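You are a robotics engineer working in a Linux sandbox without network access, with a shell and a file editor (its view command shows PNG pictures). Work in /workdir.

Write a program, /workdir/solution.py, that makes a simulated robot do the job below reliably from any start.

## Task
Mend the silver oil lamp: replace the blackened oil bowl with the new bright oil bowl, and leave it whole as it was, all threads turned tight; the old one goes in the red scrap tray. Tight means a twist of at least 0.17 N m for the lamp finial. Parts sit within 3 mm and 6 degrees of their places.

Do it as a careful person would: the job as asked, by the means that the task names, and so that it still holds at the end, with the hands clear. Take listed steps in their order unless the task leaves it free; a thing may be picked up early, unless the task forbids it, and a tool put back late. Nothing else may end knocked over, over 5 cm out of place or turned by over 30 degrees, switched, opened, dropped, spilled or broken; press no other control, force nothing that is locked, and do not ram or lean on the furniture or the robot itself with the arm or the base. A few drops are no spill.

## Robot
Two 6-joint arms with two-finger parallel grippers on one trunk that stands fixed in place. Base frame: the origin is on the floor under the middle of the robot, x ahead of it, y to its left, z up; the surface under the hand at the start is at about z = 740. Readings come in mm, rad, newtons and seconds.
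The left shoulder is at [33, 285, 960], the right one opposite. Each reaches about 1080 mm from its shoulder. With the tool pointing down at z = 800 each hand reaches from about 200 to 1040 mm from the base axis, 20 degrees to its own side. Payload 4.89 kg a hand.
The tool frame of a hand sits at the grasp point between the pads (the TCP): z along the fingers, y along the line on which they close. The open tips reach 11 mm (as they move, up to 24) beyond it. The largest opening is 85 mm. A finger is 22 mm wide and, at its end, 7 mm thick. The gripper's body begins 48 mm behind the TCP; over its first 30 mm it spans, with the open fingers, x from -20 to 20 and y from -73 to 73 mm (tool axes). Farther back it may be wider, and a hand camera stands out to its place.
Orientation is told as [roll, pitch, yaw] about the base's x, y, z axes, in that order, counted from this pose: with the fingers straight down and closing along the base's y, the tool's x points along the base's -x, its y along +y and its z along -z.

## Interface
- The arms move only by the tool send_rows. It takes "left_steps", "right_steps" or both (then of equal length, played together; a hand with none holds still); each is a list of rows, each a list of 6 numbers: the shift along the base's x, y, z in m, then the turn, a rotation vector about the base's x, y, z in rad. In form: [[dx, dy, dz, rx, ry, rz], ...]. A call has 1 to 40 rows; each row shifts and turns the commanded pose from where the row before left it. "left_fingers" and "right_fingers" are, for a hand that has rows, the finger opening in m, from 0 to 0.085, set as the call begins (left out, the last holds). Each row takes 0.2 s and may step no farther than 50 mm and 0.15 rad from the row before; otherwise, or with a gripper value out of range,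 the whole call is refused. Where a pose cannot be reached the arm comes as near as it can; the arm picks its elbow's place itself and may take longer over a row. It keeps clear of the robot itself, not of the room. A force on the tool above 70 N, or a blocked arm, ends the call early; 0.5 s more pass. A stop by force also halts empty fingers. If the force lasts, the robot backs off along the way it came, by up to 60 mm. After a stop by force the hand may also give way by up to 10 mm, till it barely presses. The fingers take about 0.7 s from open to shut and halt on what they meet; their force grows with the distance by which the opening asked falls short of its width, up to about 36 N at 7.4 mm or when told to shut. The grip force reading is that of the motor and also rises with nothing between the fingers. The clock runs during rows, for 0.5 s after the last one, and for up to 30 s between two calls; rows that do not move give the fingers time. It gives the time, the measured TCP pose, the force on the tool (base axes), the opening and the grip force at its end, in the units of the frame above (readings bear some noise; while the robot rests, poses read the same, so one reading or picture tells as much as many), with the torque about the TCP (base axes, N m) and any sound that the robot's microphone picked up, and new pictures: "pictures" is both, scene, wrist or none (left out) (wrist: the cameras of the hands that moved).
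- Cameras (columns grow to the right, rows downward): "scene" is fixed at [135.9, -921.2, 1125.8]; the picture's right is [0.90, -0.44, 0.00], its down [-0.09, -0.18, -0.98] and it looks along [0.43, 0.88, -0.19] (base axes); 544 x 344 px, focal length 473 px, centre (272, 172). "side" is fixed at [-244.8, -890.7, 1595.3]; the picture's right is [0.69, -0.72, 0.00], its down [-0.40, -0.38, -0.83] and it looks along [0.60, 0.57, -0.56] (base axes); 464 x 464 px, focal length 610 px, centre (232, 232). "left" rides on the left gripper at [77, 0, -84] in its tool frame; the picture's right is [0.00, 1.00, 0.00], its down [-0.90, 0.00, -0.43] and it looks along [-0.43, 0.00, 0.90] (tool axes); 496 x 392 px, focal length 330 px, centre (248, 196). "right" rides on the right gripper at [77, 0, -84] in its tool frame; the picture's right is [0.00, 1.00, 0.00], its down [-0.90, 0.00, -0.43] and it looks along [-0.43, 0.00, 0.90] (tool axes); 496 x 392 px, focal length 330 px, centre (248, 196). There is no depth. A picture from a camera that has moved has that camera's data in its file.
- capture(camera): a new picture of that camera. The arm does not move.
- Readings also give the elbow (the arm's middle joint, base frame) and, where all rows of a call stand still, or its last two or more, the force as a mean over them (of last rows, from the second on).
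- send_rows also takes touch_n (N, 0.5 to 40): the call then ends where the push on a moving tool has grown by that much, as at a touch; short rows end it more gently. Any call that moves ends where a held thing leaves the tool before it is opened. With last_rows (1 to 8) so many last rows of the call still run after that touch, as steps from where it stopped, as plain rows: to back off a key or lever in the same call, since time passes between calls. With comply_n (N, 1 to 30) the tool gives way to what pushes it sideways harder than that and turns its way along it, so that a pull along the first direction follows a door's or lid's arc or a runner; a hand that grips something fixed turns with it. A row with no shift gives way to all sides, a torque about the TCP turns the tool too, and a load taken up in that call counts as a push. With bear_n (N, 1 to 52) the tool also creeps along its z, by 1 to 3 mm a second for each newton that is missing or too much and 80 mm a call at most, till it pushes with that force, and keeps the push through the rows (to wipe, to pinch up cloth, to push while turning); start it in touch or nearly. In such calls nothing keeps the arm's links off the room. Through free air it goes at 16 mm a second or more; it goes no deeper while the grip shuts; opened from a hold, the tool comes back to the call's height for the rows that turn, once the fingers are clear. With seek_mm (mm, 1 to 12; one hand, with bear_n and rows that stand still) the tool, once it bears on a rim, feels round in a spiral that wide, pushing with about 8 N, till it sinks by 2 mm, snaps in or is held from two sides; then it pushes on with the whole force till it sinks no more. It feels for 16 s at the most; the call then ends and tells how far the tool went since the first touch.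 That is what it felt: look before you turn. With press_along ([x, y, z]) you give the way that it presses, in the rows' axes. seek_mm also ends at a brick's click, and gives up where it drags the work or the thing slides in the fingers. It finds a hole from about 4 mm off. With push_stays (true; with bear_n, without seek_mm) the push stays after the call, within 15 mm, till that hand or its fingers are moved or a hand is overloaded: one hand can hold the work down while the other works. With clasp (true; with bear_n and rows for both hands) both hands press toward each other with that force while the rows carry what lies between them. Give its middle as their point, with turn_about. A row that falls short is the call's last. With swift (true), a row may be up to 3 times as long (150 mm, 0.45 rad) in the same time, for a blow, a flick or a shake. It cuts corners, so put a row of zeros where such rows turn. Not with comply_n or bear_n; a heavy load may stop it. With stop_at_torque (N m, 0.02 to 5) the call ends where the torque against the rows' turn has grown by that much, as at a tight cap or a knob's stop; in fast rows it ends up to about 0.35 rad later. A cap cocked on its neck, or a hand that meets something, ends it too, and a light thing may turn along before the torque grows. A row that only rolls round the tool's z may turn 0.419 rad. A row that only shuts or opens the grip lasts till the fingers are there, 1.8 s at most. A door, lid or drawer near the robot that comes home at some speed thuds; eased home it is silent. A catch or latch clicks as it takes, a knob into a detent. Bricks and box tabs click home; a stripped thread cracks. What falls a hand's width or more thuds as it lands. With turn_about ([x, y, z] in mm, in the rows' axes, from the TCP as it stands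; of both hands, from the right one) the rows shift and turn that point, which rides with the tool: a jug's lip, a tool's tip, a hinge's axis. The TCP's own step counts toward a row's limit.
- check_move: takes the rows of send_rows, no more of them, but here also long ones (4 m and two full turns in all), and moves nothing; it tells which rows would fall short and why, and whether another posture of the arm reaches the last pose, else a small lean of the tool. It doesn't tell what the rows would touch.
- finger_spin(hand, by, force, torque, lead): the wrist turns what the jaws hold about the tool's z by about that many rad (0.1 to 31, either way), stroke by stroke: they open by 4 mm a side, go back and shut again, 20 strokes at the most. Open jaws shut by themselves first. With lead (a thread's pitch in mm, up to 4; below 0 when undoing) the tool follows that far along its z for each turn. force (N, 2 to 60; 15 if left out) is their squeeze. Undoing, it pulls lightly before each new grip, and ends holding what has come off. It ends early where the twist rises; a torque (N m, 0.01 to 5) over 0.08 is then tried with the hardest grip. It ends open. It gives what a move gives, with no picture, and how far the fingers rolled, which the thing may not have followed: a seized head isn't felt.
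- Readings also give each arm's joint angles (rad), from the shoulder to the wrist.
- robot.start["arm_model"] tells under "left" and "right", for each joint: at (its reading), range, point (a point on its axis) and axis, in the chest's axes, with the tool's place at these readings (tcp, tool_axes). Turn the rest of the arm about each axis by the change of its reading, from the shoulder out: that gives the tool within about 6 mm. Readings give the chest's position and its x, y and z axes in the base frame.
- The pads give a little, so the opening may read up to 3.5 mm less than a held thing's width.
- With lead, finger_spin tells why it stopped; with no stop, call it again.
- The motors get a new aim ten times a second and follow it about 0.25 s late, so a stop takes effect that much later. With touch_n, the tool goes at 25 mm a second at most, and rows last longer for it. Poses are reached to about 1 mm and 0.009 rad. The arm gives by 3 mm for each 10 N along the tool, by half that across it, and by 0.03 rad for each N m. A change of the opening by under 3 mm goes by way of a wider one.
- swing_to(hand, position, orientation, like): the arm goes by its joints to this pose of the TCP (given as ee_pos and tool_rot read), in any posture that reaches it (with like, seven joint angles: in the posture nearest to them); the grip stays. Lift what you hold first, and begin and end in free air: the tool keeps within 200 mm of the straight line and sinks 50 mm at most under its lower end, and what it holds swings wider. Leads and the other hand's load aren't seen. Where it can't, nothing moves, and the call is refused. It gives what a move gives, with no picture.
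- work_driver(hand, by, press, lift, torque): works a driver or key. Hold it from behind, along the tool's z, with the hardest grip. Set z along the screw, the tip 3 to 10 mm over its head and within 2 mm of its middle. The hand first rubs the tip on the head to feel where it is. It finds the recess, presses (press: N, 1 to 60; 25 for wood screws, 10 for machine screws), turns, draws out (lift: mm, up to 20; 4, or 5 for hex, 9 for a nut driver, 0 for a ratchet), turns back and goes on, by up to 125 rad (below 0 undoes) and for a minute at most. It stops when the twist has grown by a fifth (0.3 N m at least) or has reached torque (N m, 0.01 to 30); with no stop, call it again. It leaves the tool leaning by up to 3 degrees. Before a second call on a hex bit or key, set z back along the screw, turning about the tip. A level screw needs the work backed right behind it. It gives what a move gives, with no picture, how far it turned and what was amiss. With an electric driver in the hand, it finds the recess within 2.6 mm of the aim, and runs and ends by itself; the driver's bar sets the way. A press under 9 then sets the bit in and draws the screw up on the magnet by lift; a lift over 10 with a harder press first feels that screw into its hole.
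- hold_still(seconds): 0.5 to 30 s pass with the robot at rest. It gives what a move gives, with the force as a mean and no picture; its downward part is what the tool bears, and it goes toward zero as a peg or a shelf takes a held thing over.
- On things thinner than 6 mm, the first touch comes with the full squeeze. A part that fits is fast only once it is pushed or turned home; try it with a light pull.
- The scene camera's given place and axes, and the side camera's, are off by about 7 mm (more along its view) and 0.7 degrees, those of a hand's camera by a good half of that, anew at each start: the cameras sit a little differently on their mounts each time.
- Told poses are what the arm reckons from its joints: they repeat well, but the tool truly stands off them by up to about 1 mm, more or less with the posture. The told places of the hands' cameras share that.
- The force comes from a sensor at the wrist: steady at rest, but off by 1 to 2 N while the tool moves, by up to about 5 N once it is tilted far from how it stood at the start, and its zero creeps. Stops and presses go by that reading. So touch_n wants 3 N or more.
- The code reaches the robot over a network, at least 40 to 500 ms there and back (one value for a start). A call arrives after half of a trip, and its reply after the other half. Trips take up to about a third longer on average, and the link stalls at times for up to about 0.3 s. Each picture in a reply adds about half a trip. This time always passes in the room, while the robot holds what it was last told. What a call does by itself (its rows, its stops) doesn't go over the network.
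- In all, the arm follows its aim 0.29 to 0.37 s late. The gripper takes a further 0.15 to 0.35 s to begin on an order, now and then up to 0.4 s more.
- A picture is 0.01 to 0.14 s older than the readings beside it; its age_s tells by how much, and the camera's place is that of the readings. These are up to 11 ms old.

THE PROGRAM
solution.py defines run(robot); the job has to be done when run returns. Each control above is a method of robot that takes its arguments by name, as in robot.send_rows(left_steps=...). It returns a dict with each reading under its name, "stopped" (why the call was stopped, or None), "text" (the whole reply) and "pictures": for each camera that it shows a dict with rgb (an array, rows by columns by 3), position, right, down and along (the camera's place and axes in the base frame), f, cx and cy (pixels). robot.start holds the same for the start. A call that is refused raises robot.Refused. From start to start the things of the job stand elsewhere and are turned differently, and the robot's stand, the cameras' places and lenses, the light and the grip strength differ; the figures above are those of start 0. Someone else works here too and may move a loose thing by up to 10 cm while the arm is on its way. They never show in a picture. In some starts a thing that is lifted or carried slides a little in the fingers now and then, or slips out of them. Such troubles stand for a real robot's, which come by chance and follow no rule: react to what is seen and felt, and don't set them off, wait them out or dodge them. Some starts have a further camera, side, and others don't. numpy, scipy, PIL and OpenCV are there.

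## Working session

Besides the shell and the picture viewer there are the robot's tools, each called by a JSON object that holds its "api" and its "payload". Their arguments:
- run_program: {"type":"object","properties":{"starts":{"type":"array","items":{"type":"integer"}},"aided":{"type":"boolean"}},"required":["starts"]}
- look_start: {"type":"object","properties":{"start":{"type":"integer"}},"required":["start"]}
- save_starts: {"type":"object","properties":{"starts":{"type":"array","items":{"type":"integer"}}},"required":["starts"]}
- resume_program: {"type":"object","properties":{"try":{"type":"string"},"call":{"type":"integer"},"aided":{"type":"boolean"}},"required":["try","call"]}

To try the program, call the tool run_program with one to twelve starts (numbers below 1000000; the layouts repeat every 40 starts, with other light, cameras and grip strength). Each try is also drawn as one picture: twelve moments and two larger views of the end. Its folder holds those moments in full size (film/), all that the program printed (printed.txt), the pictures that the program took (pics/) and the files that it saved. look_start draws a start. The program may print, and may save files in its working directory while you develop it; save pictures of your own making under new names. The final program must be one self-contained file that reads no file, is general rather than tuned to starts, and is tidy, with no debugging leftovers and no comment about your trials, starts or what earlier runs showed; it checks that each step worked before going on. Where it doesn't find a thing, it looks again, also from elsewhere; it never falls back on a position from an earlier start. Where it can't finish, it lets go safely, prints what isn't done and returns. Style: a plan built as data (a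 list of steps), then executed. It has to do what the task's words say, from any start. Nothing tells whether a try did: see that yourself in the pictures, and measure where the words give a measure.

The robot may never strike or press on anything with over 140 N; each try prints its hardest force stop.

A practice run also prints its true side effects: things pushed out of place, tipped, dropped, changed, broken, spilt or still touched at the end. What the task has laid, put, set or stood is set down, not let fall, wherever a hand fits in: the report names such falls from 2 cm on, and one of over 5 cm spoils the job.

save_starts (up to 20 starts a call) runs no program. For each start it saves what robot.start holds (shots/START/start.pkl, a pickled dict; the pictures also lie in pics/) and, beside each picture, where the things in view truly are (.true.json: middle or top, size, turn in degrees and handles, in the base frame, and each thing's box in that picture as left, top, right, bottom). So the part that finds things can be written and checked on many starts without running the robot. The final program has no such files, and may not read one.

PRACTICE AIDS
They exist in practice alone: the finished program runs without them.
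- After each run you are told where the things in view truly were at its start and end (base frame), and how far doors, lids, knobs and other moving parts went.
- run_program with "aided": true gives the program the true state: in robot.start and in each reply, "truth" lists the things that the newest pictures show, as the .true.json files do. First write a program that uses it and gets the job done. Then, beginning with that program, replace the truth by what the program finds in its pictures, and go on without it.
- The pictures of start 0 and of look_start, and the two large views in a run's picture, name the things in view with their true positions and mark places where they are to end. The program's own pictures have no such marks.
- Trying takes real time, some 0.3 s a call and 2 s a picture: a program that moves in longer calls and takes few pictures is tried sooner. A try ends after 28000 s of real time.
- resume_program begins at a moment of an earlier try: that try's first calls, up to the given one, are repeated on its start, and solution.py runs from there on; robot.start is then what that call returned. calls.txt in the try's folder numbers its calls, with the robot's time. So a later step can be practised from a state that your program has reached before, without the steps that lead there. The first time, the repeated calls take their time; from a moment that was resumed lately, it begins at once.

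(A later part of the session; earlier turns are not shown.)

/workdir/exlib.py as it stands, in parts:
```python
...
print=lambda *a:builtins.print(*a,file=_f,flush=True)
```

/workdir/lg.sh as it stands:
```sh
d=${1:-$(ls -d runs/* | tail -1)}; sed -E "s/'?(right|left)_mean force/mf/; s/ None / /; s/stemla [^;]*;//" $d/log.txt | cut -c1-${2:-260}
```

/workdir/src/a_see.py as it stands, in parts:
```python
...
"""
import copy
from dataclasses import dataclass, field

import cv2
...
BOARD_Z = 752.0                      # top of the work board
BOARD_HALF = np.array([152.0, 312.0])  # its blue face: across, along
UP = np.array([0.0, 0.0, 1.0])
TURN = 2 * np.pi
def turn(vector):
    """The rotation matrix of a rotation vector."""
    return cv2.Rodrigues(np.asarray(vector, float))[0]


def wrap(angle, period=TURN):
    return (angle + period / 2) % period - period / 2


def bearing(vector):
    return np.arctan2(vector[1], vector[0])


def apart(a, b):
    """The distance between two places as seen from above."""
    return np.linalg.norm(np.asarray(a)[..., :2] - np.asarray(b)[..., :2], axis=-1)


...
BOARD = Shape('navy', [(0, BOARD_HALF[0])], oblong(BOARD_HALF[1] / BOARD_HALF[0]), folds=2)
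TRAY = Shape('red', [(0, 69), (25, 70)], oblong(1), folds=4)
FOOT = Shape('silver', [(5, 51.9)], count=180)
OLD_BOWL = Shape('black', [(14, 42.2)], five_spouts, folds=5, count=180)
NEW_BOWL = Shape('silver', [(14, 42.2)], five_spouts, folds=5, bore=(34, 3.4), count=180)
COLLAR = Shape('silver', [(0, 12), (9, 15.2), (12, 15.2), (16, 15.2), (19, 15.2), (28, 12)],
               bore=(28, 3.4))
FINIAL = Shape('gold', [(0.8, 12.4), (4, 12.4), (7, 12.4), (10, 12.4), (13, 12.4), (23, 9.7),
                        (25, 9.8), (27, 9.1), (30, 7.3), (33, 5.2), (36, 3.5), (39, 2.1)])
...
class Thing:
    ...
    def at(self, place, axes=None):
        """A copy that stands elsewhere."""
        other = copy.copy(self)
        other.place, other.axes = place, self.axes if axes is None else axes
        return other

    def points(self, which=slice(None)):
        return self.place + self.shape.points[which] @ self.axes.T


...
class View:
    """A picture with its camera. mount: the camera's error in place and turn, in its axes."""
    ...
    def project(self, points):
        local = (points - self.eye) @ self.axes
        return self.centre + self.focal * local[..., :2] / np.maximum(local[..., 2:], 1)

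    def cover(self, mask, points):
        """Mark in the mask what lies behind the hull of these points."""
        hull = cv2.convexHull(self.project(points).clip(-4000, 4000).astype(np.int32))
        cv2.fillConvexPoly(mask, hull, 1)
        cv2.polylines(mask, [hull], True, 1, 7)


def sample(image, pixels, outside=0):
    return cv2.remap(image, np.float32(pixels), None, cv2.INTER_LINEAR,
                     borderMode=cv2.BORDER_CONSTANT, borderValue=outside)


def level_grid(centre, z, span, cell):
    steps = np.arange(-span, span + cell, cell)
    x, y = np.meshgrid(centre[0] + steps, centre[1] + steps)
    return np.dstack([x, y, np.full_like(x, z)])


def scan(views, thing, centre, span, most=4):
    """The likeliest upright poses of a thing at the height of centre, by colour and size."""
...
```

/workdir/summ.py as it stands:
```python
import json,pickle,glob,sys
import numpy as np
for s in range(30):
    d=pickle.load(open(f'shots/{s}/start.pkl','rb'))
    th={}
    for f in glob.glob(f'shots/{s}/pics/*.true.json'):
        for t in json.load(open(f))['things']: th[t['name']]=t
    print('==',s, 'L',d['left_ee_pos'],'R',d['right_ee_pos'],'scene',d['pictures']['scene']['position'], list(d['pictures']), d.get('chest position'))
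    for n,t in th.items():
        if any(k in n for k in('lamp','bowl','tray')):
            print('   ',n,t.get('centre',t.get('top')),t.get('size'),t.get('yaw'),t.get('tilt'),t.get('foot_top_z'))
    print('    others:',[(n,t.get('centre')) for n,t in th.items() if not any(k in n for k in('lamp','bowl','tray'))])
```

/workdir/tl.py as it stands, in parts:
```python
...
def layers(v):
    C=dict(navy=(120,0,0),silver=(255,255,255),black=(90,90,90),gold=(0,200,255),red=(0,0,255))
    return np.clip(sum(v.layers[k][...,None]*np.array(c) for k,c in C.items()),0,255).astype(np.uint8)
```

View /workdir/v/a.png

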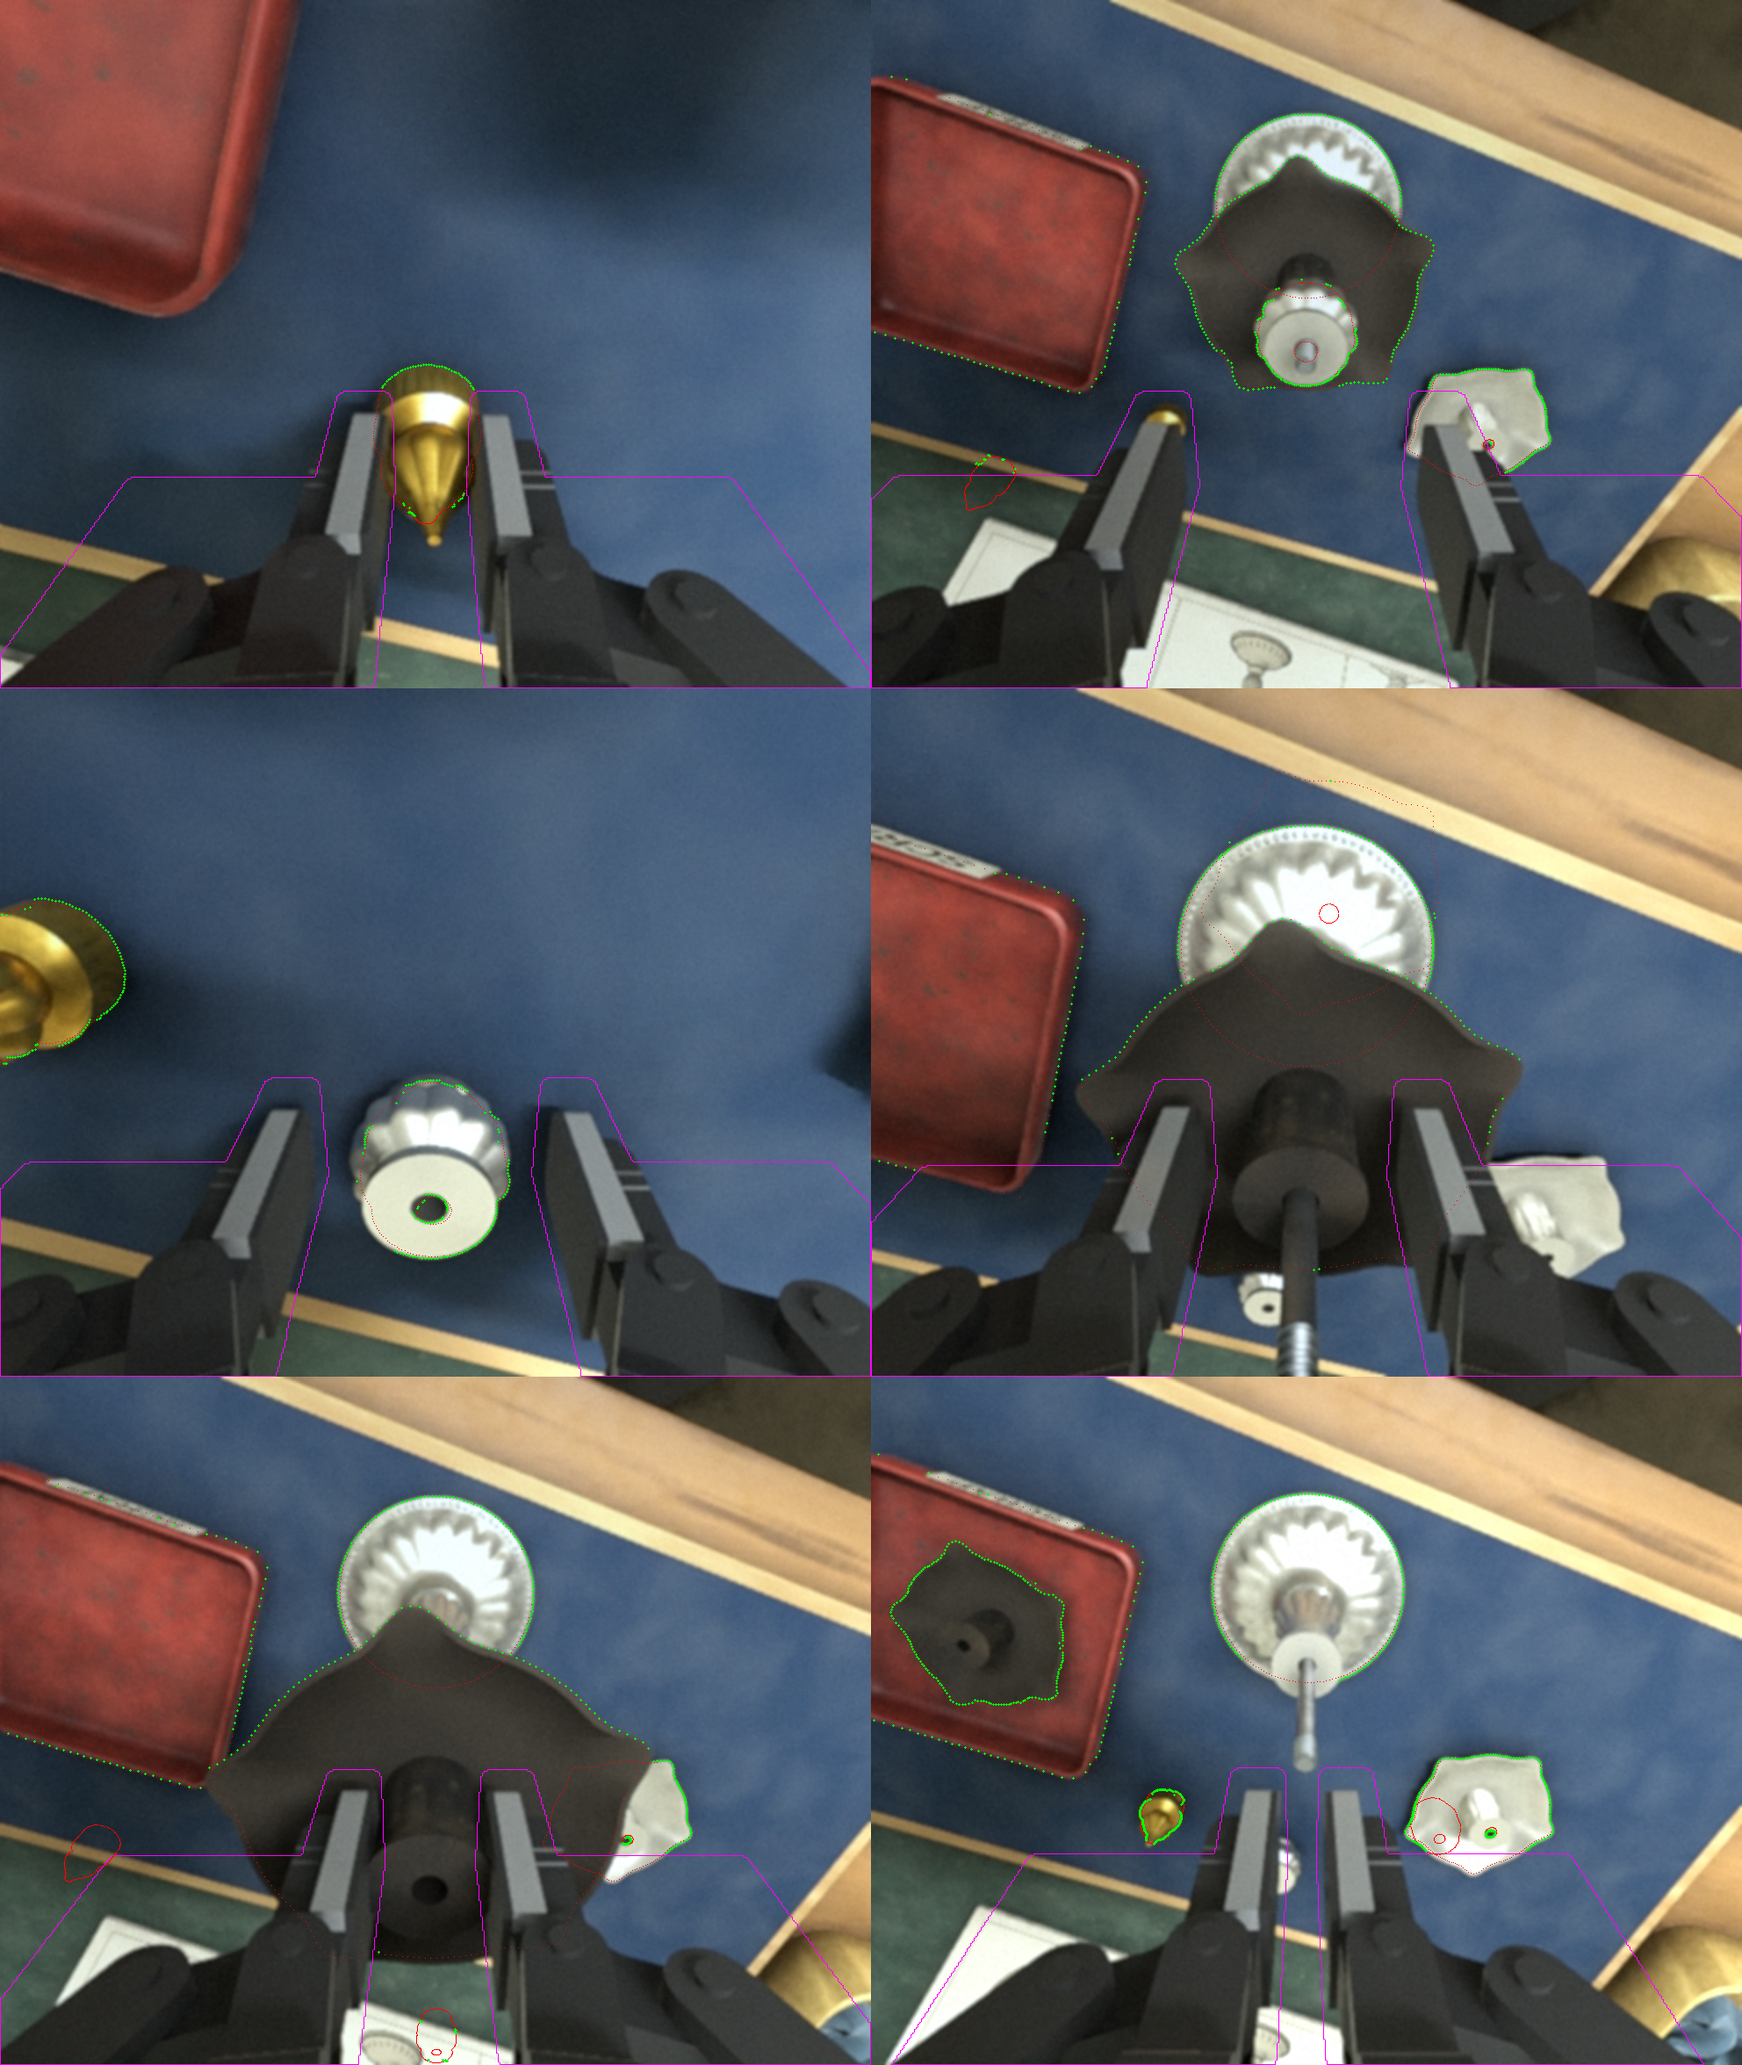

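View /workdir/v/b.png

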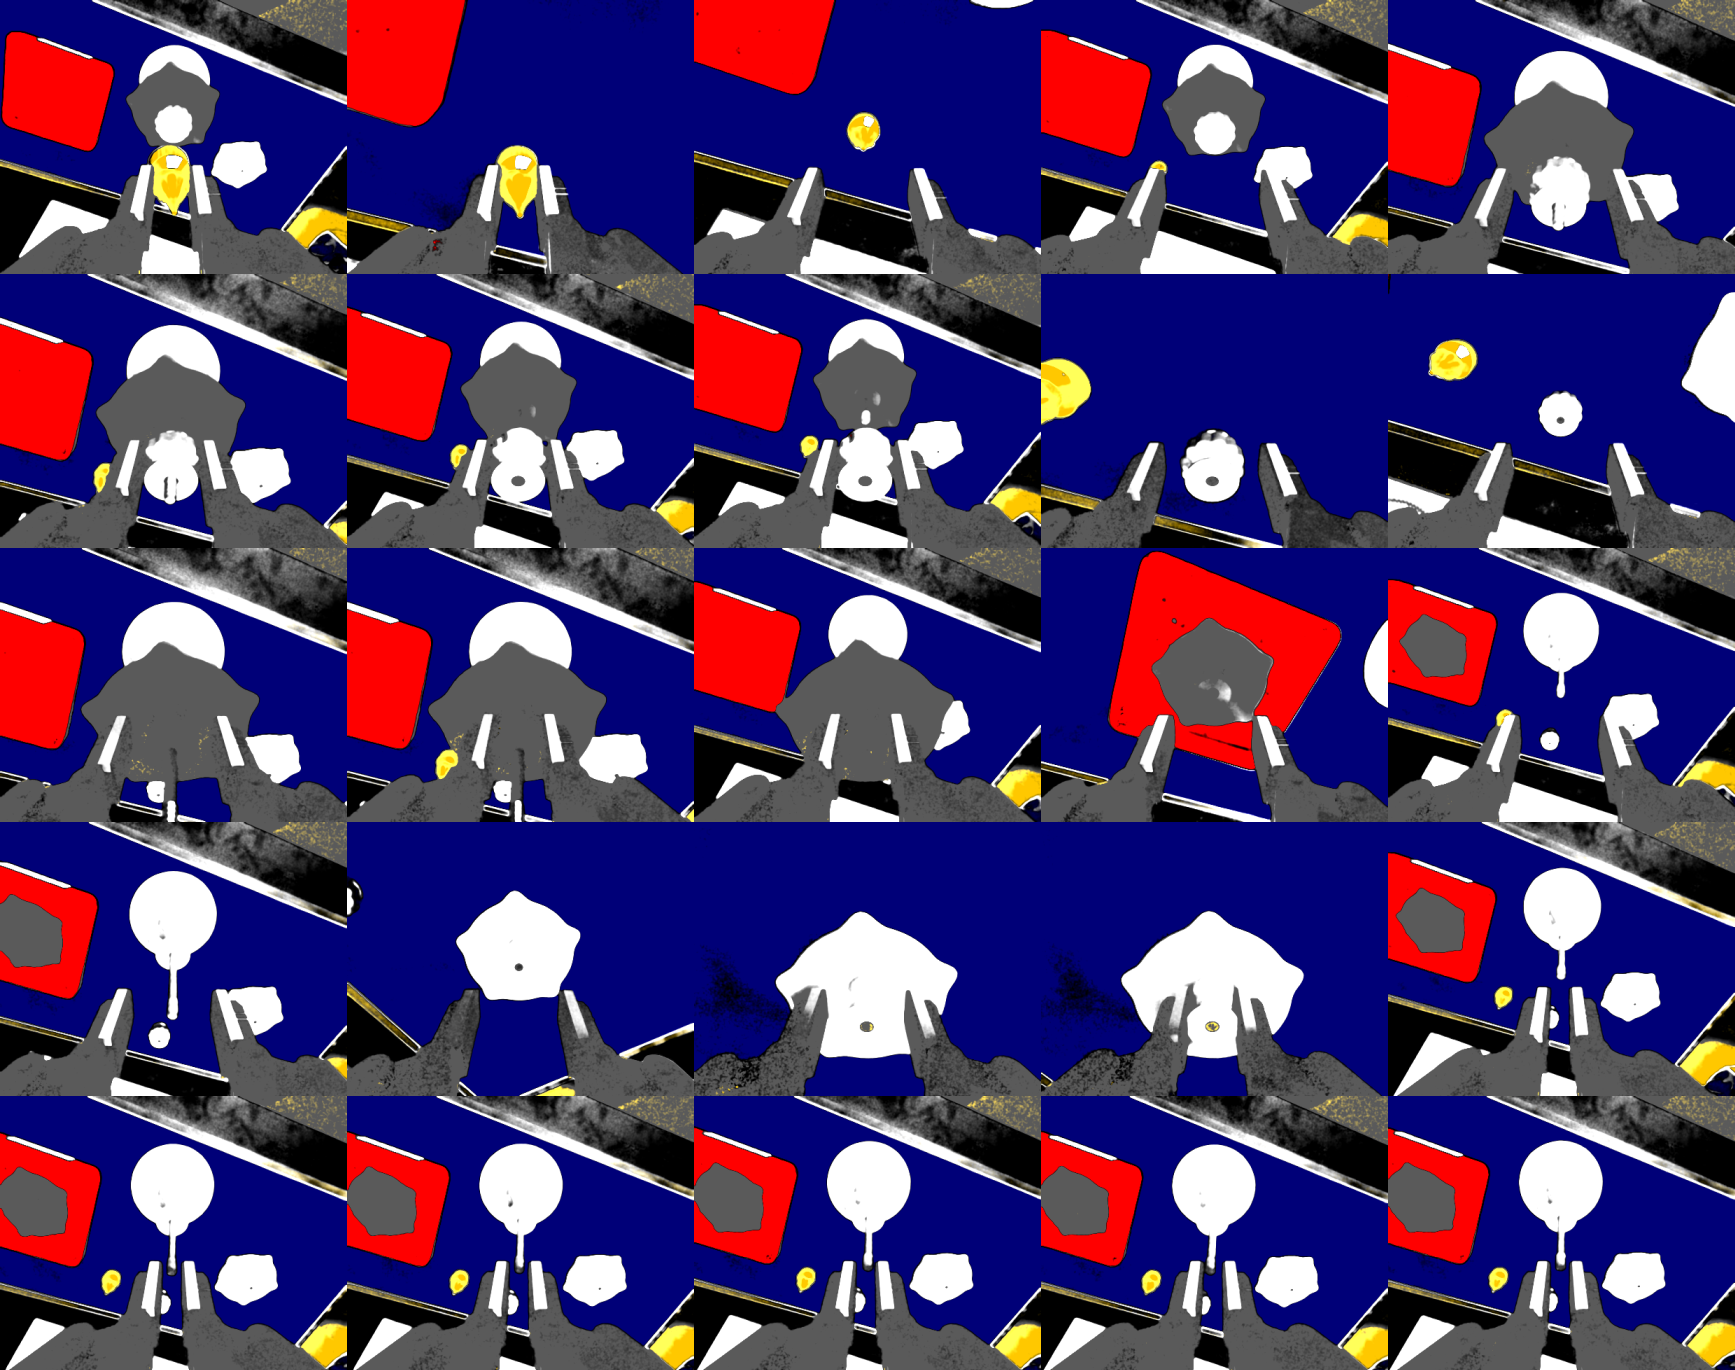

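```bash
cd /workdir && python3 -c "
import pickle,pprint
d=pickle.load(open('shots/0/start.pkl','rb'))
for h in ('left','right'):
    m=d['arm_model'][h]
    for k,v in m.items():
        if isinstance(v,list) and isinstance(v[0],dict):
            for j in v: print(k,j)
        else: print(k,v)
print(d['chest position'],d['chest axes'])
"; python3 summ.py | grep -A7 -E "== (9|21|25) " | grep -E "==|foot|bright|tray" | cut -c1-150; grep -h -o -E "[0-9.] [a-z][a-z ,:;'-]{12,}.*" runs/*/log.txt | sed -E 's/-?[0-9]+\.?[0-9]*/N/g' | sort | uniq -c | sort -rn | head -20 | cut -c1-420
```

```text
at [0.19426, 0.23527, 0.0, 1.40429, 1.64009, 1.5701, 0.19338]
range [[-2.96706, 2.96706], [-1.65806, 1.95477], [0.0, 0.0], [0.03491, 2.86234], [-1.15192, 4.76475], [-2.96706, 2.96706], [-3.05433, 3.05433]]
point [[60.0, 420.0, 0.0], [33.4, 284.6, 0.0], [33.4, 284.6, 0.0], [155.8, 394.0, 413.3], [539.6, 318.5, 386.4], [515.0, 193.9, 386.4], [613.2, 174.5, 286.4]]
axis [[0.0, 0.0, -1.0], [0.1931, 0.9812, 0.0], [0.0, 0.0, 0.0], [0.1931, 0.9812, 0.0], [-0.1931, -0.9812, 0.0], [0.9812, -0.1931, 0.0005], [-0.0004, 0.0008, 1.0]]
slides [False, False, False, False, False, False, False]
tcp [613.3, 174.4, 144.4]
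tool_axes [[-1.0, 0.0009, -0.0004], [0.0009, 1.0, -0.0008], [0.0004, -0.0008, -1.0]]
at [-0.37088, 0.12723, 0.0, 1.43466, 1.5612, 1.57149, -0.37228]
range [[-2.96706, 2.96706], [-1.65806, 1.95477], [0.0, 0.0], [0.03491, 2.86234], [-1.15192, 4.76475], [-2.96706, 2.96706], [-3.05433, 3.05433]]
point [[60.0, -420.0, 0.0], [110.0, -291.4, 0.0], [110.0, -291.4, 0.0], [112.8, -433.0, 421.6], [478.1, -575.1, 425.0], [524.2, -456.8, 425.0], [617.3, -493.1, 324.9]]
axis [[0.0, 0.0, 1.0], [0.3625, 0.932, 0.0], [0.0, 0.0, 0.0], [0.3625, 0.932, 0.0], [-0.3625, -0.932, 0.0], [-0.932, 0.3625, 0.0008], [-0.001, -0.0003, -1.0]]
slides [False, False, False, False, False, False, False]
tcp [617.1, -493.1, 182.9]
tool_axes [[-1.0, -0.0013, 0.001], [-0.0013, 1.0, -0.0003], [-0.001, -0.0003, -1.0]]
[-0.0, -0.2, 960.0] [[1.0, 0.0, 0.0], [0.0, 1.0, 0.0], [0.0, 0.0, 1.0]]
== 9 L [624.5, 272.4, 1137.3] R [512.1, -227.2, 1185.7] scene [1199.2 -742.6 1352.2] ['scene', 'right', 'left', 'side'] [-0.0, 0.1, 959.9]
    lamp foot [803.0, 35.0, 846.0] [104.0, 104.0, 187.0] -34.0 0 [752.0, 939.0]
    bright oil bowl [926.0, 175.0, 769.0] [86.0, 90.0, 34.0] -5.0 0 [752.0, 786.0]
    scrap tray [1001.0, -74.0, 756.0] [134.0, 134.0] -45.0 None None
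== 21 L [521.4, 204.0, 1159.3] R [596.6, -263.5, 1152.3] scene [1239.  -686.4 1236.4] ['scene', 'right', 'left', 'side'] [0.0, 0.0, 960.0]
    lamp foot [810.0, 17.0, 846.0] [104.0, 104.0, 187.0] -76.0 0 [752.0, 939.0]
    bright oil bowl [916.0, 148.0, 769.0] [86.0, 90.0, 34.0] -81.0 0 [752.0, 786.0]
    scrap tray [1001.0, -74.0, 756.0] [134.0, 134.0] -45.0 None None
== 25 L [556.5, 280.1, 1195.2] R [505.8, -241.7, 1146.1] scene [ 684.1 -881.8 1157.5] ['scene', 'right', 'left', 'side'] [0.1, 0.1, 959.9]
    lamp foot [801.0, 19.0, 846.0] [104.0, 104.0, 187.0] -29.0 0 [752.0, 939.0]
    bright oil bowl [907.0, 171.0, 769.0] [86.0, 90.0, 34.0] 141.0 0 [752.0, 786.0]
    scrap tray [1001.0, -74.0, 756.0] [134.0, 134.0] -45.0 None None
     16 N stopped in row N (right hand): the force on the tool changed by as much as was asked; the commanded pose now lies on the row's line, as far along as the tool got ["stopped in row N (right hand): the force on the tool changed by as much as was asked; the commanded pose now lies on the row's line, as far along as the tool got"]
      3 N stopped in row N (right hand): the torque grew by the amount asked; the commanded pose is now the measured one ['stopped in row N (right hand): the torque grew by the amount asked; the commanded pose is now the measured one']
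      3 N is at the shoulder); short by N mm and N rad)']
      1 N stopped in row N (right hand): the held thing left the tool; the commanded pose is now the measured one ['right_mean force: [N, N, N]', 'stopped in row N (right hand): the held thing left the tool; the commanded pose is now the measured one']
      1 N stopped in row N (right hand): it sank and bears again, or is held from two sides; the commanded pose is now the measured one ['right_mean force: [N, N, N]', 'the right tool went since the first touch: [N, N, N]', 'stopped in row N (right hand): it sank and bears again, or is held from two sides; the commanded pose is now the measured one']
```

```bash
cd /workdir && sh lg.sh runs/009_start1 230 | grep -v truth | tail -42; echo; sh lg.sh runs/010_start1 170 | grep -v truth | sed -n 1,44p
```

```text
rel r 310.5 [590.8, -192.0, 806.7] [0.0, 0.005, 0.347] F [0.0, 0.3, -0.1] T [-0.03, -0.02, -0.02] w 24.2 45.0 [mf: [0.01, 0.24, -0.17]']
go r 312.8 [590.9, -191.7, 1000.4] [-0.002, 0.0, 0.347] F [0.3, 0.2, -0.6] T [-0.04, 0.04, -0.03] w 24.2 44.5 [mf: [-0.13, 0.17, 0.08]']
go r 314.9 [428.2, -153.5, 999.4] [-0.002, 0.0, 0.347] F [0.6, 0.2, -0.2] T [-0.02, 0.08, -0.01] w 24.2 45.1 [mf: [0.02, 0.16, -0.34]']
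roll r 317.0 [428.5, -153.6, 999.3] [0.005, 0.002, 3.102] F [-0.4, 0.5, -0.4] T [-0.06, -0.07, 0.0] w 24.2 44.5 []
   j7 -2.772
finial
finial offset [1, 0]
go r 318.3 [429.6, -152.3, 969.8] [0.005, 0.0, 3.11] F [0.1, 0.7, 0.0] T [-0.09, 0.01, 0.0] w 24.2 45.3 [mf: [0.49, 0.38, -0.42]']
rel r 320.7 [429.6, -152.5, 961.1] [0.005, 0.0, 3.11] F [0.0, 0.4, 1.0] T [-0.06, -0.02, 0.0] w 24.2 44.9 stopped in row 9 (right hand): the force on the tool changed by as much as was asked; the commanded pose now lies on the row
go r 322.3 [429.4, -152.5, 973.0] [-0.003, -0.003, 3.11] F [0.2, 0.0, -0.8] T [0.0, 0.01, -0.01] w 24.2 44.4 [mf: [-0.03, 0.2, -0.55]']
finial offset [2, 0]
go r 323.6 [430.6, -153.3, 969.5] [-0.003, -0.003, 3.11] F [-0.2, 0.4, -0.1] T [-0.05, -0.04, -0.02] w 24.2 45.0 [mf: [-0.07, 0.33, 0.03]']
rel r 326.0 [430.8, -153.2, 961.2] [-0.003, -0.001, 3.11] F [-0.1, 0.3, 0.8] T [-0.05, -0.02, 0.01] w 24.2 44.7 stopped in row 9 (right hand): the force on the tool changed by as much as was asked; the commanded pose now lies on t
go r 327.6 [429.6, -153.6, 972.7] [0.005, 0.0, 3.103] F [0.2, -0.1, -0.8] T [0.02, 0.01, -0.02] w 24.2 44.6 [mf: [0.06, 0.06, -0.56]']
finial offset [0, 0]
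go r 328.9 [429.3, -152.6, 970.7] [-0.004, -0.003, 3.103] F [0.1, 0.1, -0.2] T [-0.01, 0.0, 0.0] w 24.2 45.1 [mf: [0.12, 0.42, -0.18]']
rel r 331.3 [429.1, -152.9, 960.6] [-0.002, -0.003, 3.103] F [-0.7, 0.0, 0.5] T [-0.02, -0.02, 0.0] w 24.2 44.8 stopped in row 9 (right hand): the force on the tool changed by as much as was asked; the commanded pose now lies on t
roll r 335.6 [427.3, -153.0, 955.2] [-0.002, 0.0, -2.414] F [-3.2, -1.0, 4.4] T [-0.06, 0.05, 0.02] w 24.2 44.4 []
   j7 2.742
roll r 340.6 [429.0, -152.2, 954.3] [-0.005, 0.002, 3.11] F [0.6, 0.6, 0.2] T [-0.08, 0.06, 0.0] w 36.7 0.1 []
   j7 -2.782
grip r 342.4 [429.0, -152.5, 954.5] [-0.005, 0.004, 3.108] F [0.2, 1.5, 0.4] T [-0.05, -0.01, 0.0] w 24.6 44.7 [mf: [0.14, 1.44, 0.23]']
roll r 346.3 [429.4, -152.2, 953.9] [0.0, 0.002, -2.412] F [1.2, 3.2, 2.2] T [0.02, -0.02, 0.02] w 24.6 44.5 []
   j7 2.74
roll r 351.8 [428.8, -152.6, 953.0] [-0.002, 0.005, 3.106] F [-0.2, 0.2, 0.1] T [-0.01, -0.04, -0.01] w 35.9 0.0 []
   j7 -2.779
grip r 353.7 [429.1, -151.8, 952.8] [-0.002, 0.003, 3.106] F [0.2, 2.9, 0.1] T [-0.05, -0.02, -0.01] w 25.0 45.3 [mf: [-0.03, 2.21, 0.13]']
roll r 357.6 [429.2, -151.9, 952.0] [0.0, 0.002, -2.407] F [-2.3, 2.9, 5.5] T [-0.1, 0.05, 0.02] w 25.0 45.1 []
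   j7 2.737
roll r 362.6 [428.9, -153.1, 950.6] [0.0, 0.002, 3.109] F [-0.1, 0.6, 0.2] T [-0.09, -0.03, 0.0] w 36.3 0.1 []
   j7 -2.78
grip r 364.5 [428.9, -152.3, 950.7] [-0.002, 0.002, 3.109] F [0.3, 3.0, 0.6] T [-0.02, 0.01, -0.01] w 25.0 44.9 [mf: [0.12, 2.26, 0.37]']
roll r 366.6 [429.2, -152.6, 950.5] [0.007, 0.003, 0.934] F [0.8, -0.3, 0.7] T [0.07, 0.02, 0.0] w 25.0 44.4 stopped in row 7 (right hand): the torque grew by the amount asked; the commanded pose is now the measured one ['stopped 
   j7 -0.607
roll r 369.8 [428.7, -151.5, 950.7] [-0.004, -0.005, -2.894] F [0.4, -0.3, 0.1] T [0.05, 0.05, -0.01] w 36.3 0.1 ['right hand out of reach, approached as far as the arm can: row 10 (row 10: joint 6 at its end (1 is at the shoulder
   j7 -3.061
grip r 371.5 [429.3, -152.2, 950.5] [-0.004, -0.005, -2.894] F [0.5, -2.6, 0.2] T [-0.02, -0.04, -0.02] w 24.6 45.1 [mf: [0.68, -2.07, 0.38]']
roll r 372.7 [429.3, -152.4, 950.5] [0.002, -0.006, 2.829] F [0.2, 0.3, 0.7] T [-0.14, -0.01, -0.01] w 24.6 44.4 stopped in row 3 (right hand): the torque grew by the amount asked; the commanded pose is now the measured one ['stop
   j7 -2.501
roll r 374.9 [429.0, -151.7, 950.5] [0.002, -0.007, -2.893] F [0.4, 0.0, 0.3] T [0.0, 0.04, -0.01] w 36.3 0.1 ['right hand out of reach, approached as far as the arm can: row 5 (row 5: joint 6 at its end (1 is at the shoulder); sh
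   j7 -3.058
grip r 376.6 [429.3, -152.1, 950.6] [0.002, -0.005, -2.894] F [0.9, -2.8, 0.3] T [0.04, 0.04, -0.01] w 24.6 45.0 [mf: [0.88, -1.85, 0.53]']

grip r 405.5 [426.7, -153.6, 947.2] [0.008, 0.0, 3.11] F [0.0, 0.3, 0.4] T [-0.02, -0.01, -0.01] w 35.5 0.0 [mf: [0.12, 0.58, 0.23]']
go r 406.8 [429.6, -152.5, 955.8] [0.0, -0.003, 3.102] F [0.1, 0.5, 0.1] T [-0.06, 0.0, -0.02] w 35.5 0.1 [mf: [-0.01, 0.29, 0.16]']
grip r 408.7 [429.7, -153.0, 955.7] [0.002, -0.003, 3.102] F [0.3, -2.5, 0.2] T [-0.05, -0.08, -0.02] w 24.6 44.9 [mf: [0.24, -1.91, 0.3]']
turn r 417.2 [429.7, -151.7, 955.6] [-0.001, 0.0, -2.353] F [2.6, 1.7, 0.2] T [-0.04, -0.1, 0.01] w 24.6 45.0 []
roll r 421.8 [429.2, -151.9, 955.7] [-0.005, -0.003, 3.107] F [0.1, 0.3, 0.2] T [-0.03, 0.0, -0.01] w 35.9 0.0 []
   j7 -2.779
go r 423.1 [429.8, -152.7, 955.6] [0.003, 0.0, 3.103] F [0.0, 0.5, 0.4] T [-0.07, -0.01, -0.01] w 35.9 0.2 [mf: [0.23, 0.34, 0.24]']
grip r 424.9 [429.5, -151.9, 955.5] [0.003, 0.0, 3.103] F [0.5, 3.1, 0.2] T [-0.07, 0.05, -0.02] w 25.0 45.1 [mf: [0.32, 2.32, 0.3]']
turn r 433.4 [429.9, -152.4, 954.7] [0.004, -0.004, -2.353] F [-0.4, 0.2, 0.3] T [-0.01, -0.03, 0.01] w 25.0 45.0 []
roll r 437.8 [430.0, -152.3, 954.7] [0.002, 0.007, 3.109] F [0.3, 0.2, 0.1] T [-0.03, 0.02, -0.01] w 35.5 0.1 []
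   j7 -2.779
go r 439.1 [429.2, -152.5, 954.7] [0.005, -0.002, 3.11] F [0.2, 0.3, 0.3] T [-0.04, 0.01, 0.0] w 35.5 0.0 [mf: [0.31, 0.24, 0.08]']
grip r 441.0 [429.2, -152.1, 954.8] [0.003, -0.002, 3.11] F [0.4, 2.3, 0.6] T [0.03, 0.03, -0.01] w 25.0 44.7 [mf: [0.36, 1.56, 0.35]']
turn r 446.6 [428.8, -152.8, 954.2] [0.002, -0.002, -0.222] F [-0.5, 0.1, 0.0] T [0.04, 0.04, -0.12] w 25.0 45.3 stopped in row 25 (right hand): the torque grew by the am
roll r 450.2 [428.8, -152.7, 954.2] [-0.005, 0.002, 3.11] F [-0.1, 0.1, 0.3] T [0.0, -0.04, -0.01] w 36.7 0.1 []
   j7 -2.786
go r 451.5 [429.6, -152.2, 953.3] [0.004, 0.006, 3.11] F [0.1, 0.4, 0.6] T [-0.04, 0.02, -0.03] w 36.3 0.0 [mf: [0.08, 0.5, 0.49]']
grip r 453.2 [429.6, -152.4, 953.4] [0.004, 0.006, 3.11] F [0.1, -0.4, 1.0] T [-0.07, 0.01, 0.01] w 25.0 45.2 [mf: [-0.03, -0.15, 0.76]']
rel r 454.9 [429.6, -152.4, 953.3] [0.003, 0.004, 3.133] F [-0.3, 0.1, 0.3] T [0.03, -0.04, -0.08] w 25.0 45.2 [mf: [-0.07, 0.44, 0.46]']
rel r 456.6 [429.6, -152.3, 953.3] [0.003, 0.004, -3.12] F [0.3, 0.4, 0.5] T [-0.03, 0.0, -0.05] w 25.0 44.8 [mf: [-0.08, 0.32, 0.47]']
rel r 457.7 [429.5, -151.9, 953.4] [0.005, 0.004, -2.892] F [0.9, -2.3, 0.7] T [0.0, 0.0, -0.02] w 25.0 45.0 ['right hand out of reach, approached as far as the arm can: 
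rel r 459.1 [429.2, -151.8, 953.3] [0.005, 0.003, -2.932] F [0.8, -2.7, 0.4] T [-0.03, -0.03, 0.02] w 25.0 44.6 [mf: [0.7, -2.71, 0.32]']
rel r 460.4 [429.0, -151.7, 953.4] [0.007, 0.003, -2.986] F [0.7, -2.4, 0.7] T [-0.1, -0.01, 0.02] w 25.0 44.7 [mf: [0.83, -2.8, 0.56]']
rel r 461.7 [428.7, -151.6, 953.4] [0.007, 0.003, -3.032] F [0.6, -2.8, 0.9] T [-0.06, 0.03, 0.01] w 25.0 45.0 [mf: [0.61, -2.67, 0.77]']
rel r 463.0 [428.9, -151.7, 953.4] [0.007, 0.002, -3.084] F [-1.9, -1.9, 0.8] T [0.02, 0.03, 0.03] w 25.0 44.9 [mf: [-1.92, -1.99, 0.89]']
rel r 464.4 [428.8, -151.2, 953.5] [0.004, 0.0, -3.131] F [-3.2, 0.1, 0.7] T [0.06, 0.01, 0.01] w 25.0 44.9 [mf: [-3.2, -0.43, 0.88]']
rel r 465.7 [428.9, -150.4, 953.6] [0.002, 0.0, 3.101] F [-3.1, -0.5, 0.7] T [0.08, -0.07, 0.03] w 25.0 45.1 [mf: [-3.04, -0.27, 0.54]']
rel r 467.1 [428.6, -150.5, 953.5] [0.002, 0.002, 3.053] F [-2.9, 1.1, 0.7] T [-0.01, -0.06, 0.03] w 25.0 44.5 [mf: [-2.72, 1.17, 0.56]']
rel r 468.4 [429.9, -150.1, 953.4] [0.003, 0.002, 3.002] F [0.0, 2.8, 0.3] T [-0.06, -0.07, 0.02] w 25.0 45.0 [mf: [-0.24, 2.93, 0.27]']
rel r 469.7 [430.2, -151.4, 953.4] [0.003, 0.003, 2.949] F [3.6, 0.5, 0.6] T [-0.12, -0.01, 0.04] w 25.0 44.4 [mf: [2.85, 0.28, 0.41]']
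rel r 471.0 [428.9, -151.7, 953.3] [0.005, 0.004, 2.901] F [-1.3, -0.8, 0.2] T [-0.03, -0.03, 0.09] w 25.0 44.9 [mf: [-0.86, -1.77, 0.5]']
rel r 472.4 [429.5, -150.6, 953.3] [0.005, 0.004, 2.848] F [-0.2, 0.0, 0.7] T [-0.02, -0.04, 0.08] w 25.0 45.2 [mf: [-0.27, 0.75, 0.52]']
rel r 473.7 [429.4, -150.7, 953.3] [0.005, 0.003, 2.801] F [-0.1, -0.2, 0.3] T [0.03, -0.02, 0.11] w 25.0 44.6 [mf: [-0.15, 0.04, 0.4]']
rel r 475.1 [429.4, -150.8, 953.3] [0.005, 0.004, 2.75] F [0.3, -0.3, 0.4] T [0.0, 0.05, 0.08] w 25.0 45.0 [mf: [-0.13, -0.39, 0.2]']
rel r 476.4 [429.4, -150.9, 953.3] [0.003, 0.002, 2.702] F [-0.3, -0.1, 0.4] T [-0.04, 0.0, 0.09] w 25.0 44.5 [mf: [0.05, -0.24, 0.25]']
rel r 477.8 [429.3, -150.9, 953.3] [0.004, 0.002, 2.65] F [-0.2, -0.4, 0.2] T [0.01, -0.01, 0.09] w 25.0 44.4 [mf: [-0.17, -0.43, 0.3]']
rel r 479.0 [429.3, -151.0, 953.3] [0.004, 0.002, 2.599] F [-0.1, 0.0, 0.2] T [-0.05, -0.03, 0.17] w 25.0 44.9 [mf: [0.0, -0.12, 0.13]']
rel r 480.4 [429.2, -151.1, 953.3] [0.003, 0.002, 2.557] F [0.1, 0.0, 0.2] T [-0.01, 0.0, 0.2] w 25.0 45.0 [mf: [-0.08, -0.01, 0.28]']
rel r 481.7 [429.3, -151.4, 953.4] [0.003, 0.001, 2.505] F [-0.2, -0.2, 0.2] T [-0.01, -0.06, 0.19] w 25.0 44.6 [mf: [-0.2, -0.33, 0.37]']
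rel r 483.1 [429.2, -151.4, 953.4] [0.005, 0.002, 2.454] F [-0.4, -0.3, 0.9] T [-0.03, -0.02, 0.21] w 25.0 44.9 [mf: [-0.18, -0.19, 0.29]']
rel r 484.4 [429.2, -151.5, 953.4] [0.005, 0.002, 2.403] F [0.0, 0.0, 0.6] T [-0.06, 0.03, 0.22] w 25.0 45.3 [mf: [0.16, -0.08, 0.21]']
rel r 485.8 [429.4, -150.8, 953.3] [0.005, 0.002, 2.356] F [1.5, 1.5, 0.1] T [-0.02, 0.04, 0.19] w 25.0 45.1 [mf: [0.24, 1.14, 0.38]']
rel r 487.1 [429.4, -150.9, 953.3] [0.007, 0.002, 2.304] F [0.1, -0.2, 0.4] T [0.01, 0.01, 0.29] w 25.0 44.5 [mf: [0.11, -0.04, 0.46]']
rel r 488.5 [429.3, -150.9, 953.3] [0.007, 0.002, 2.26] F [-0.1, 0.0, 0.4] T [-0.02, 0.06, 0.3] w 25.0 44.9 [mf: [-0.37, -0.21, 0.32]']
```

```bash
cd /workdir && python3 - <<'EOF'
s=open('src/a_see.py').read()
s=s.replace("import copy\n","import copy\nimport itertools\n")
open('src/a_see.py','w').write(s)
EOF
cat > src/b_arm.py <<'EOF'


# -------------------------------------------------------------------- an arm

class Failure(Exception):
    """The job cannot go on."""


class Setback(Exception):
    """An attempt went wrong in a way that another attempt may mend."""


class Slipped(Setback):
    """The held part left the fingers."""


FINGERS_DOWN = np.diag([-1.0, 1.0, -1.0])
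CAMERA_IN_TOOL = np.array([77.0, 0.0, -84.0])
MOST_TWIST = 2.85                    # how far the wrist rolls to either side
STILL = [0.0] * 6


def tool_axes(yaw, lean):
    """Fingers down, then tipped by lean toward the bearing yaw."""
    return turn(yaw * UP) @ turn([0, -lean, 0]) @ FINGERS_DOWN


class Arm:
    """One arm with its hand and camera. A pose is (place of the TCP, yaw, lean)."""

    def __init__(self, robot, side):
        self.robot, self.side = robot, side
        model = robot.start['arm_model'][side]
        joints, across = np.array(model['point']), np.array(model['axis'][1])
        links = np.linalg.norm(np.diff(joints - np.outer(joints @ across, across), axis=0), axis=1)
        self.base = joints[0] + robot.start['chest position']
        self.offset = (joints[6] - joints[0]) @ across
        self.stretch, self.wrist = links[2] + links[3], links[5]
        self.hand = np.linalg.norm(model['tcp'] - joints[6])
        self.mount, self.calibrated = np.zeros(6), False
        self.held = self.hold = None     # the part in the fingers, and its copy in the tool frame
        self._read(robot.start)
        self.aim, self.aim_axes = self.place, self.axes

    def _read(self, reply):
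        def value(name):
            return np.array(reply[f'{self.side}_{name}'], float)

        self.place, self.width = value('ee_pos'), float(value('gripper_width'))
        self.axes = Rotation.from_euler('xyz', value('tool_rot')).as_matrix() @ FINGERS_DOWN
        self.force, self.torque = value('wrist_force'), value('ft_torque')[2]
        if self.held:
            self.held.place = self.place + self.axes @ self.hold.place
            self.held.axes = self.axes @ self.hold.axes

    def attach(self, part):
        self.held = part
        self.hold = part.at((part.place - self.place) @ self.axes, self.axes.T @ part.axes)

    # What the arm can reach.

    def heading(self, place, axes=FINGERS_DOWN):
        """The bearing of the arm's plane: the yaw at which the wrist is not rolled."""
        end = place - self.hand * axes[:, 2]
        return bearing(end - self.base) - np.arcsin(self.offset / max(apart(end, self.base), 200))

    def wrist_joints(self, place, axes):
        heading = self.heading(place, axes)
        across = np.array([-np.sin(heading), np.cos(heading), 0])
        outward = np.cross(axes[:, 2], across)
        last = place - self.hand * axes[:, 2]
        middle = last - self.wrist * outward / np.linalg.norm(outward)
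        return np.array([middle - self.offset * across, middle, last])

    def reaches(self, place, axes=FINGERS_DOWN, spare=4):
        first = self.wrist_joints(place, axes)[0]
        return np.linalg.norm(first - self.base) < self.stretch - spare

    @property
    def yaw(self):
        heading = self.heading(self.aim, self.aim_axes)
        return heading + wrap(bearing(self.aim_axes[:, 1]) - np.pi / 2 - heading)

    @property
    def lean(self):
        return -np.arcsin(self.aim_axes[2, 0])

    # Moving.

    def send(self, rows, opening=None, **options):
        """Play up to 40 rows; gives why they were stopped, or None."""
        options[f'{self.side}_steps'] = [[float(x) for x in row] for row in rows]
        if opening is not None:
            options[f'{self.side}_fingers'] = opening / 1000
        reply = self.robot.send_rows(**options)
        self._read(reply)
        stopped, shift = reply['stopped'], 1000 * np.sum(rows, axis=0)[:3]
        if not stopped:
            self.aim = self.aim + shift
            for row in rows:
                self.aim_axes = turn(row[3:]) @ self.aim_axes
        elif "row's line" in stopped:
            self.aim = self.aim + shift * ((self.place - self.aim) @ shift) / (shift @ shift)
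        else:
            self.aim, self.aim_axes = self.place, self.axes
        if self.held and ('left the tool' in (stopped or '') or self.width < 8):
            part, self.held = self.held, None
            raise Slipped(f'the {part.name} slipped out of the fingers')
        return stopped

    def follow(self, places, yaw, lean, opening=None):
        """Go through free air by way of these places, turning on the way."""
        heading = self.heading(places[-1], tool_axes(yaw, lean))
        start = np.array([self.yaw, self.lean])
        change = np.array([heading + wrap(yaw - heading), lean]) - start
        places = np.array([self.aim, *places])
        way = np.cumsum([0, *np.linalg.norm(np.diff(places, axis=0), axis=1)])
        count = int(max(way[-1] / (25 if self.held else 38), np.linalg.norm(change) / 0.13)) + 1
        shares = np.cumsum([0.5, *[1] * (count - 1), 0.35, 0.15]) / count
        rows, place, axes = [], self.aim, self.aim_axes
        for share in shares:
            next_place = np.array([np.interp(share * way[-1], way, c) for c in places.T])
            next_axes = tool_axes(*start + share * change)
            rows.append([*(next_place - place) / 1000,
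                         *Rotation.from_matrix(next_axes @ axes.T).as_rotvec()])
            place, axes = next_place, next_axes
        rows.append(STILL)
        for first in range(0, len(rows), 40):
            stopped = self.send(rows[first:first + 40], opening)
            if stopped:
                raise Setback(f'the {self.side} arm was held up: {stopped}')

    def go(self, place, opening=None):
        self.follow([place], self.yaw, self.lean, opening)

    def rise(self, height):
        if height > self.aim[2] + 1:
            self.go(np.array([*self.aim[:2], height]))

    def settle(self, place):
        """Trim the TCP's level position; the motors move in steps of about a millimetre."""
        for near_enough in (0.4, 0.45, 0.5, 0.6, 0.7, 0.8):
            if apart(place, self.place) < near_enough:
                return
            self.send([[*0.6 * (place - self.place)[:2] / 1000, 0, 0, 0, 0], STILL])

    def feel(self, rise, slow=0.0, touch=4.5):
        """Go straight up or down, the last slow mm gently; True if something was touched."""
        slow = min(slow, abs(rise))
        rows = []
        for way, step in ((abs(rise) - slow, 5.0), (slow, 1.3)):
            count = int(np.ceil(way / step))
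            rows += [[0, 0, np.sign(rise) * way / count / 1000, 0, 0, 0] for _ in range(count)]
        return any(self.send(rows[first:first + 40], touch_n=touch)
                   for first in range(0, len(rows), 40))

    def roll(self, angle, shift=np.zeros(3), step=0.4, **options):
        """Turn the upright tool about its own axis; gives why it was stopped, or None."""
        count = int(abs(angle) / step) + 1
        return self.send([[*shift / count / 1000, 0, 0, angle / count]] * count + [STILL], **options)

    def press(self, depth):
        """Aim lower by depth; against something firm the arm pushes with about 3 N a mm."""
        self.send([[0, 0, -depth / 2000, 0, 0, 0]] * 2)

    def shut(self):
        self.send([STILL] * 3, 0)

    def let_go(self, opening):
        self.held = None
        self.send([STILL] * 2, opening)

    def look(self):
        """A new view from the hand's camera, with the fingers marked as hidden."""
        view = View(self.robot.capture(camera=self.side)['pictures'][self.side], self.mount)
        gap = self.width / 2
        boxes = [((-10, 10), (gap + 1, gap + 7), (-20, 20)),
                 ((-10, 10), (gap + 6, gap + 14), (-30, 2)),
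                 ((-18, 18), (gap + 3, gap + 36), (-55, -32))]
        for box, side in itertools.product(boxes, (1, -1)):
            corners = np.array(list(itertools.product(*box))) * [1, side, 1]
            view.cover(view.hidden, self.place + corners @ self.axes.T)
        return view
EOF
cat > src/c_job.py <<'EOF'


# ------------------------------------------------------------------- the job

BOWL_SEAT, COLLAR_SEAT, FINIAL_SEAT = BOARD_Z + 114, BOARD_Z + 148, BOARD_Z + 176
THREAD_START = BOARD_Z + 182         # where the loose finial rests on the rod
ROD_TOP = BOARD_Z + 187
PITCH = 1.0
TRAY_FLOOR = BOARD_Z + 4
HOVER = BOARD_Z + 105                # of the TCP: clear of all that lies on the board
OVER_LAMP = BOARD_Z + 252            # of the TCP: clear of the whole lamp
TIGHT = 0.25                         # N m: the 0.17 that is asked, and room for the sensor's error
SEEN = 0.4                           # the share of its outline by which a thing counts as seen
ATTEMPTS = 7

# Balls round the fingers, the gripper's body and the camera: tool frame x, y, z and radius.
HAND_BALLS = np.array([[0, 28, 8, 13], [0, -28, 8, 13], [0, 42, -35, 22], [0, -42, -35, 22],
                       [0, 42, -70, 26], [0, -42, -70, 26], [0, 0, -110, 40], [0, 0, -170, 45],
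                       [80, 0, -92, 30], [50, 0, -115, 25]], float)


@dataclass(eq=False)
class Part(Thing):
    seat: float = 0.0                # the height of its underside on the lamp
    grip: float = 0.0                # the height of the TCP over its underside
    width: float = 0.0               # what the fingers read when they hold it

    @property
    def opening(self):
        return self.width + 18

    def grip_place(self, yaw=0.0, lean=0.0):
        """Where the TCP is when the middle of the pads, 12.5 mm before it, is on the part."""
        pinch = self.place + (self.grip - 12.5 + 8 * np.sin(lean)) * UP
        return pinch - 12.5 * tool_axes(yaw, lean)[:, 2]


class Job:
    def __init__(self, robot):
        self.start = robot.start
        self.arms = [Arm(robot, 'left'), Arm(robot, 'right')]
        self.arm = None
        self.board = Thing('work board', BOARD)
        self.foot = Thing('lamp', FOOT)
        self.tray = Thing('scrap tray', TRAY)
        self.old_bowl = Part('blackened bowl', OLD_BOWL, seat=BOWL_SEAT, grip=37, width=23.6)
        self.new_bowl = Part('bright bowl', NEW_BOWL, seat=BOWL_SEAT, grip=37, width=23.6)
        self.collar = Part('collar', COLLAR, seat=COLLAR_SEAT, grip=29, width=30.8)
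        self.finial = Part('finial', FINIAL, seat=THREAD_START, grip=25, width=24.6)
        self.stack = []                  # the parts on the rod, from the lowest up
        self.seat_yaws = {}              # how the part on each seat was turned at first

    # What is where.

    def known(self):
        things = (self.foot, self.tray, self.old_bowl, self.new_bowl, self.collar, self.finial)
        return [thing for thing in things if thing.place is not None]

    def on_axis(self, height):
        return np.array([*self.foot.place[:2], height])

    def on_board(self, places):
        """Places in the board's axes: away from the robot, to the left, up."""
        return (places - self.board.place) @ self.board.axes

    def covers(self, guess):
        """The things that may hide a thing if it stands as guessed."""
        others = [t for t in self.known() if t.name != guess.name]
        if guess.shape is FOOT:
            others = [t.at(np.array([*guess.place[:2], t.place[2]])) if t in self.stack else t
                      for t in others]
        return [t for t in others if t.place[2] > guess.place[2] + 2]

    def best_fit(self, view, guesses, **options):
        fits = [fit([view], [guess], self.covers(guess), **options) for guess in guesses]
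        return max(((shares[0], things[0]) for things, shares, _ in fits),
                   key=lambda pair: pair[0], default=(0, None))

    def spot(self, thing, view, centre=None, span=130):
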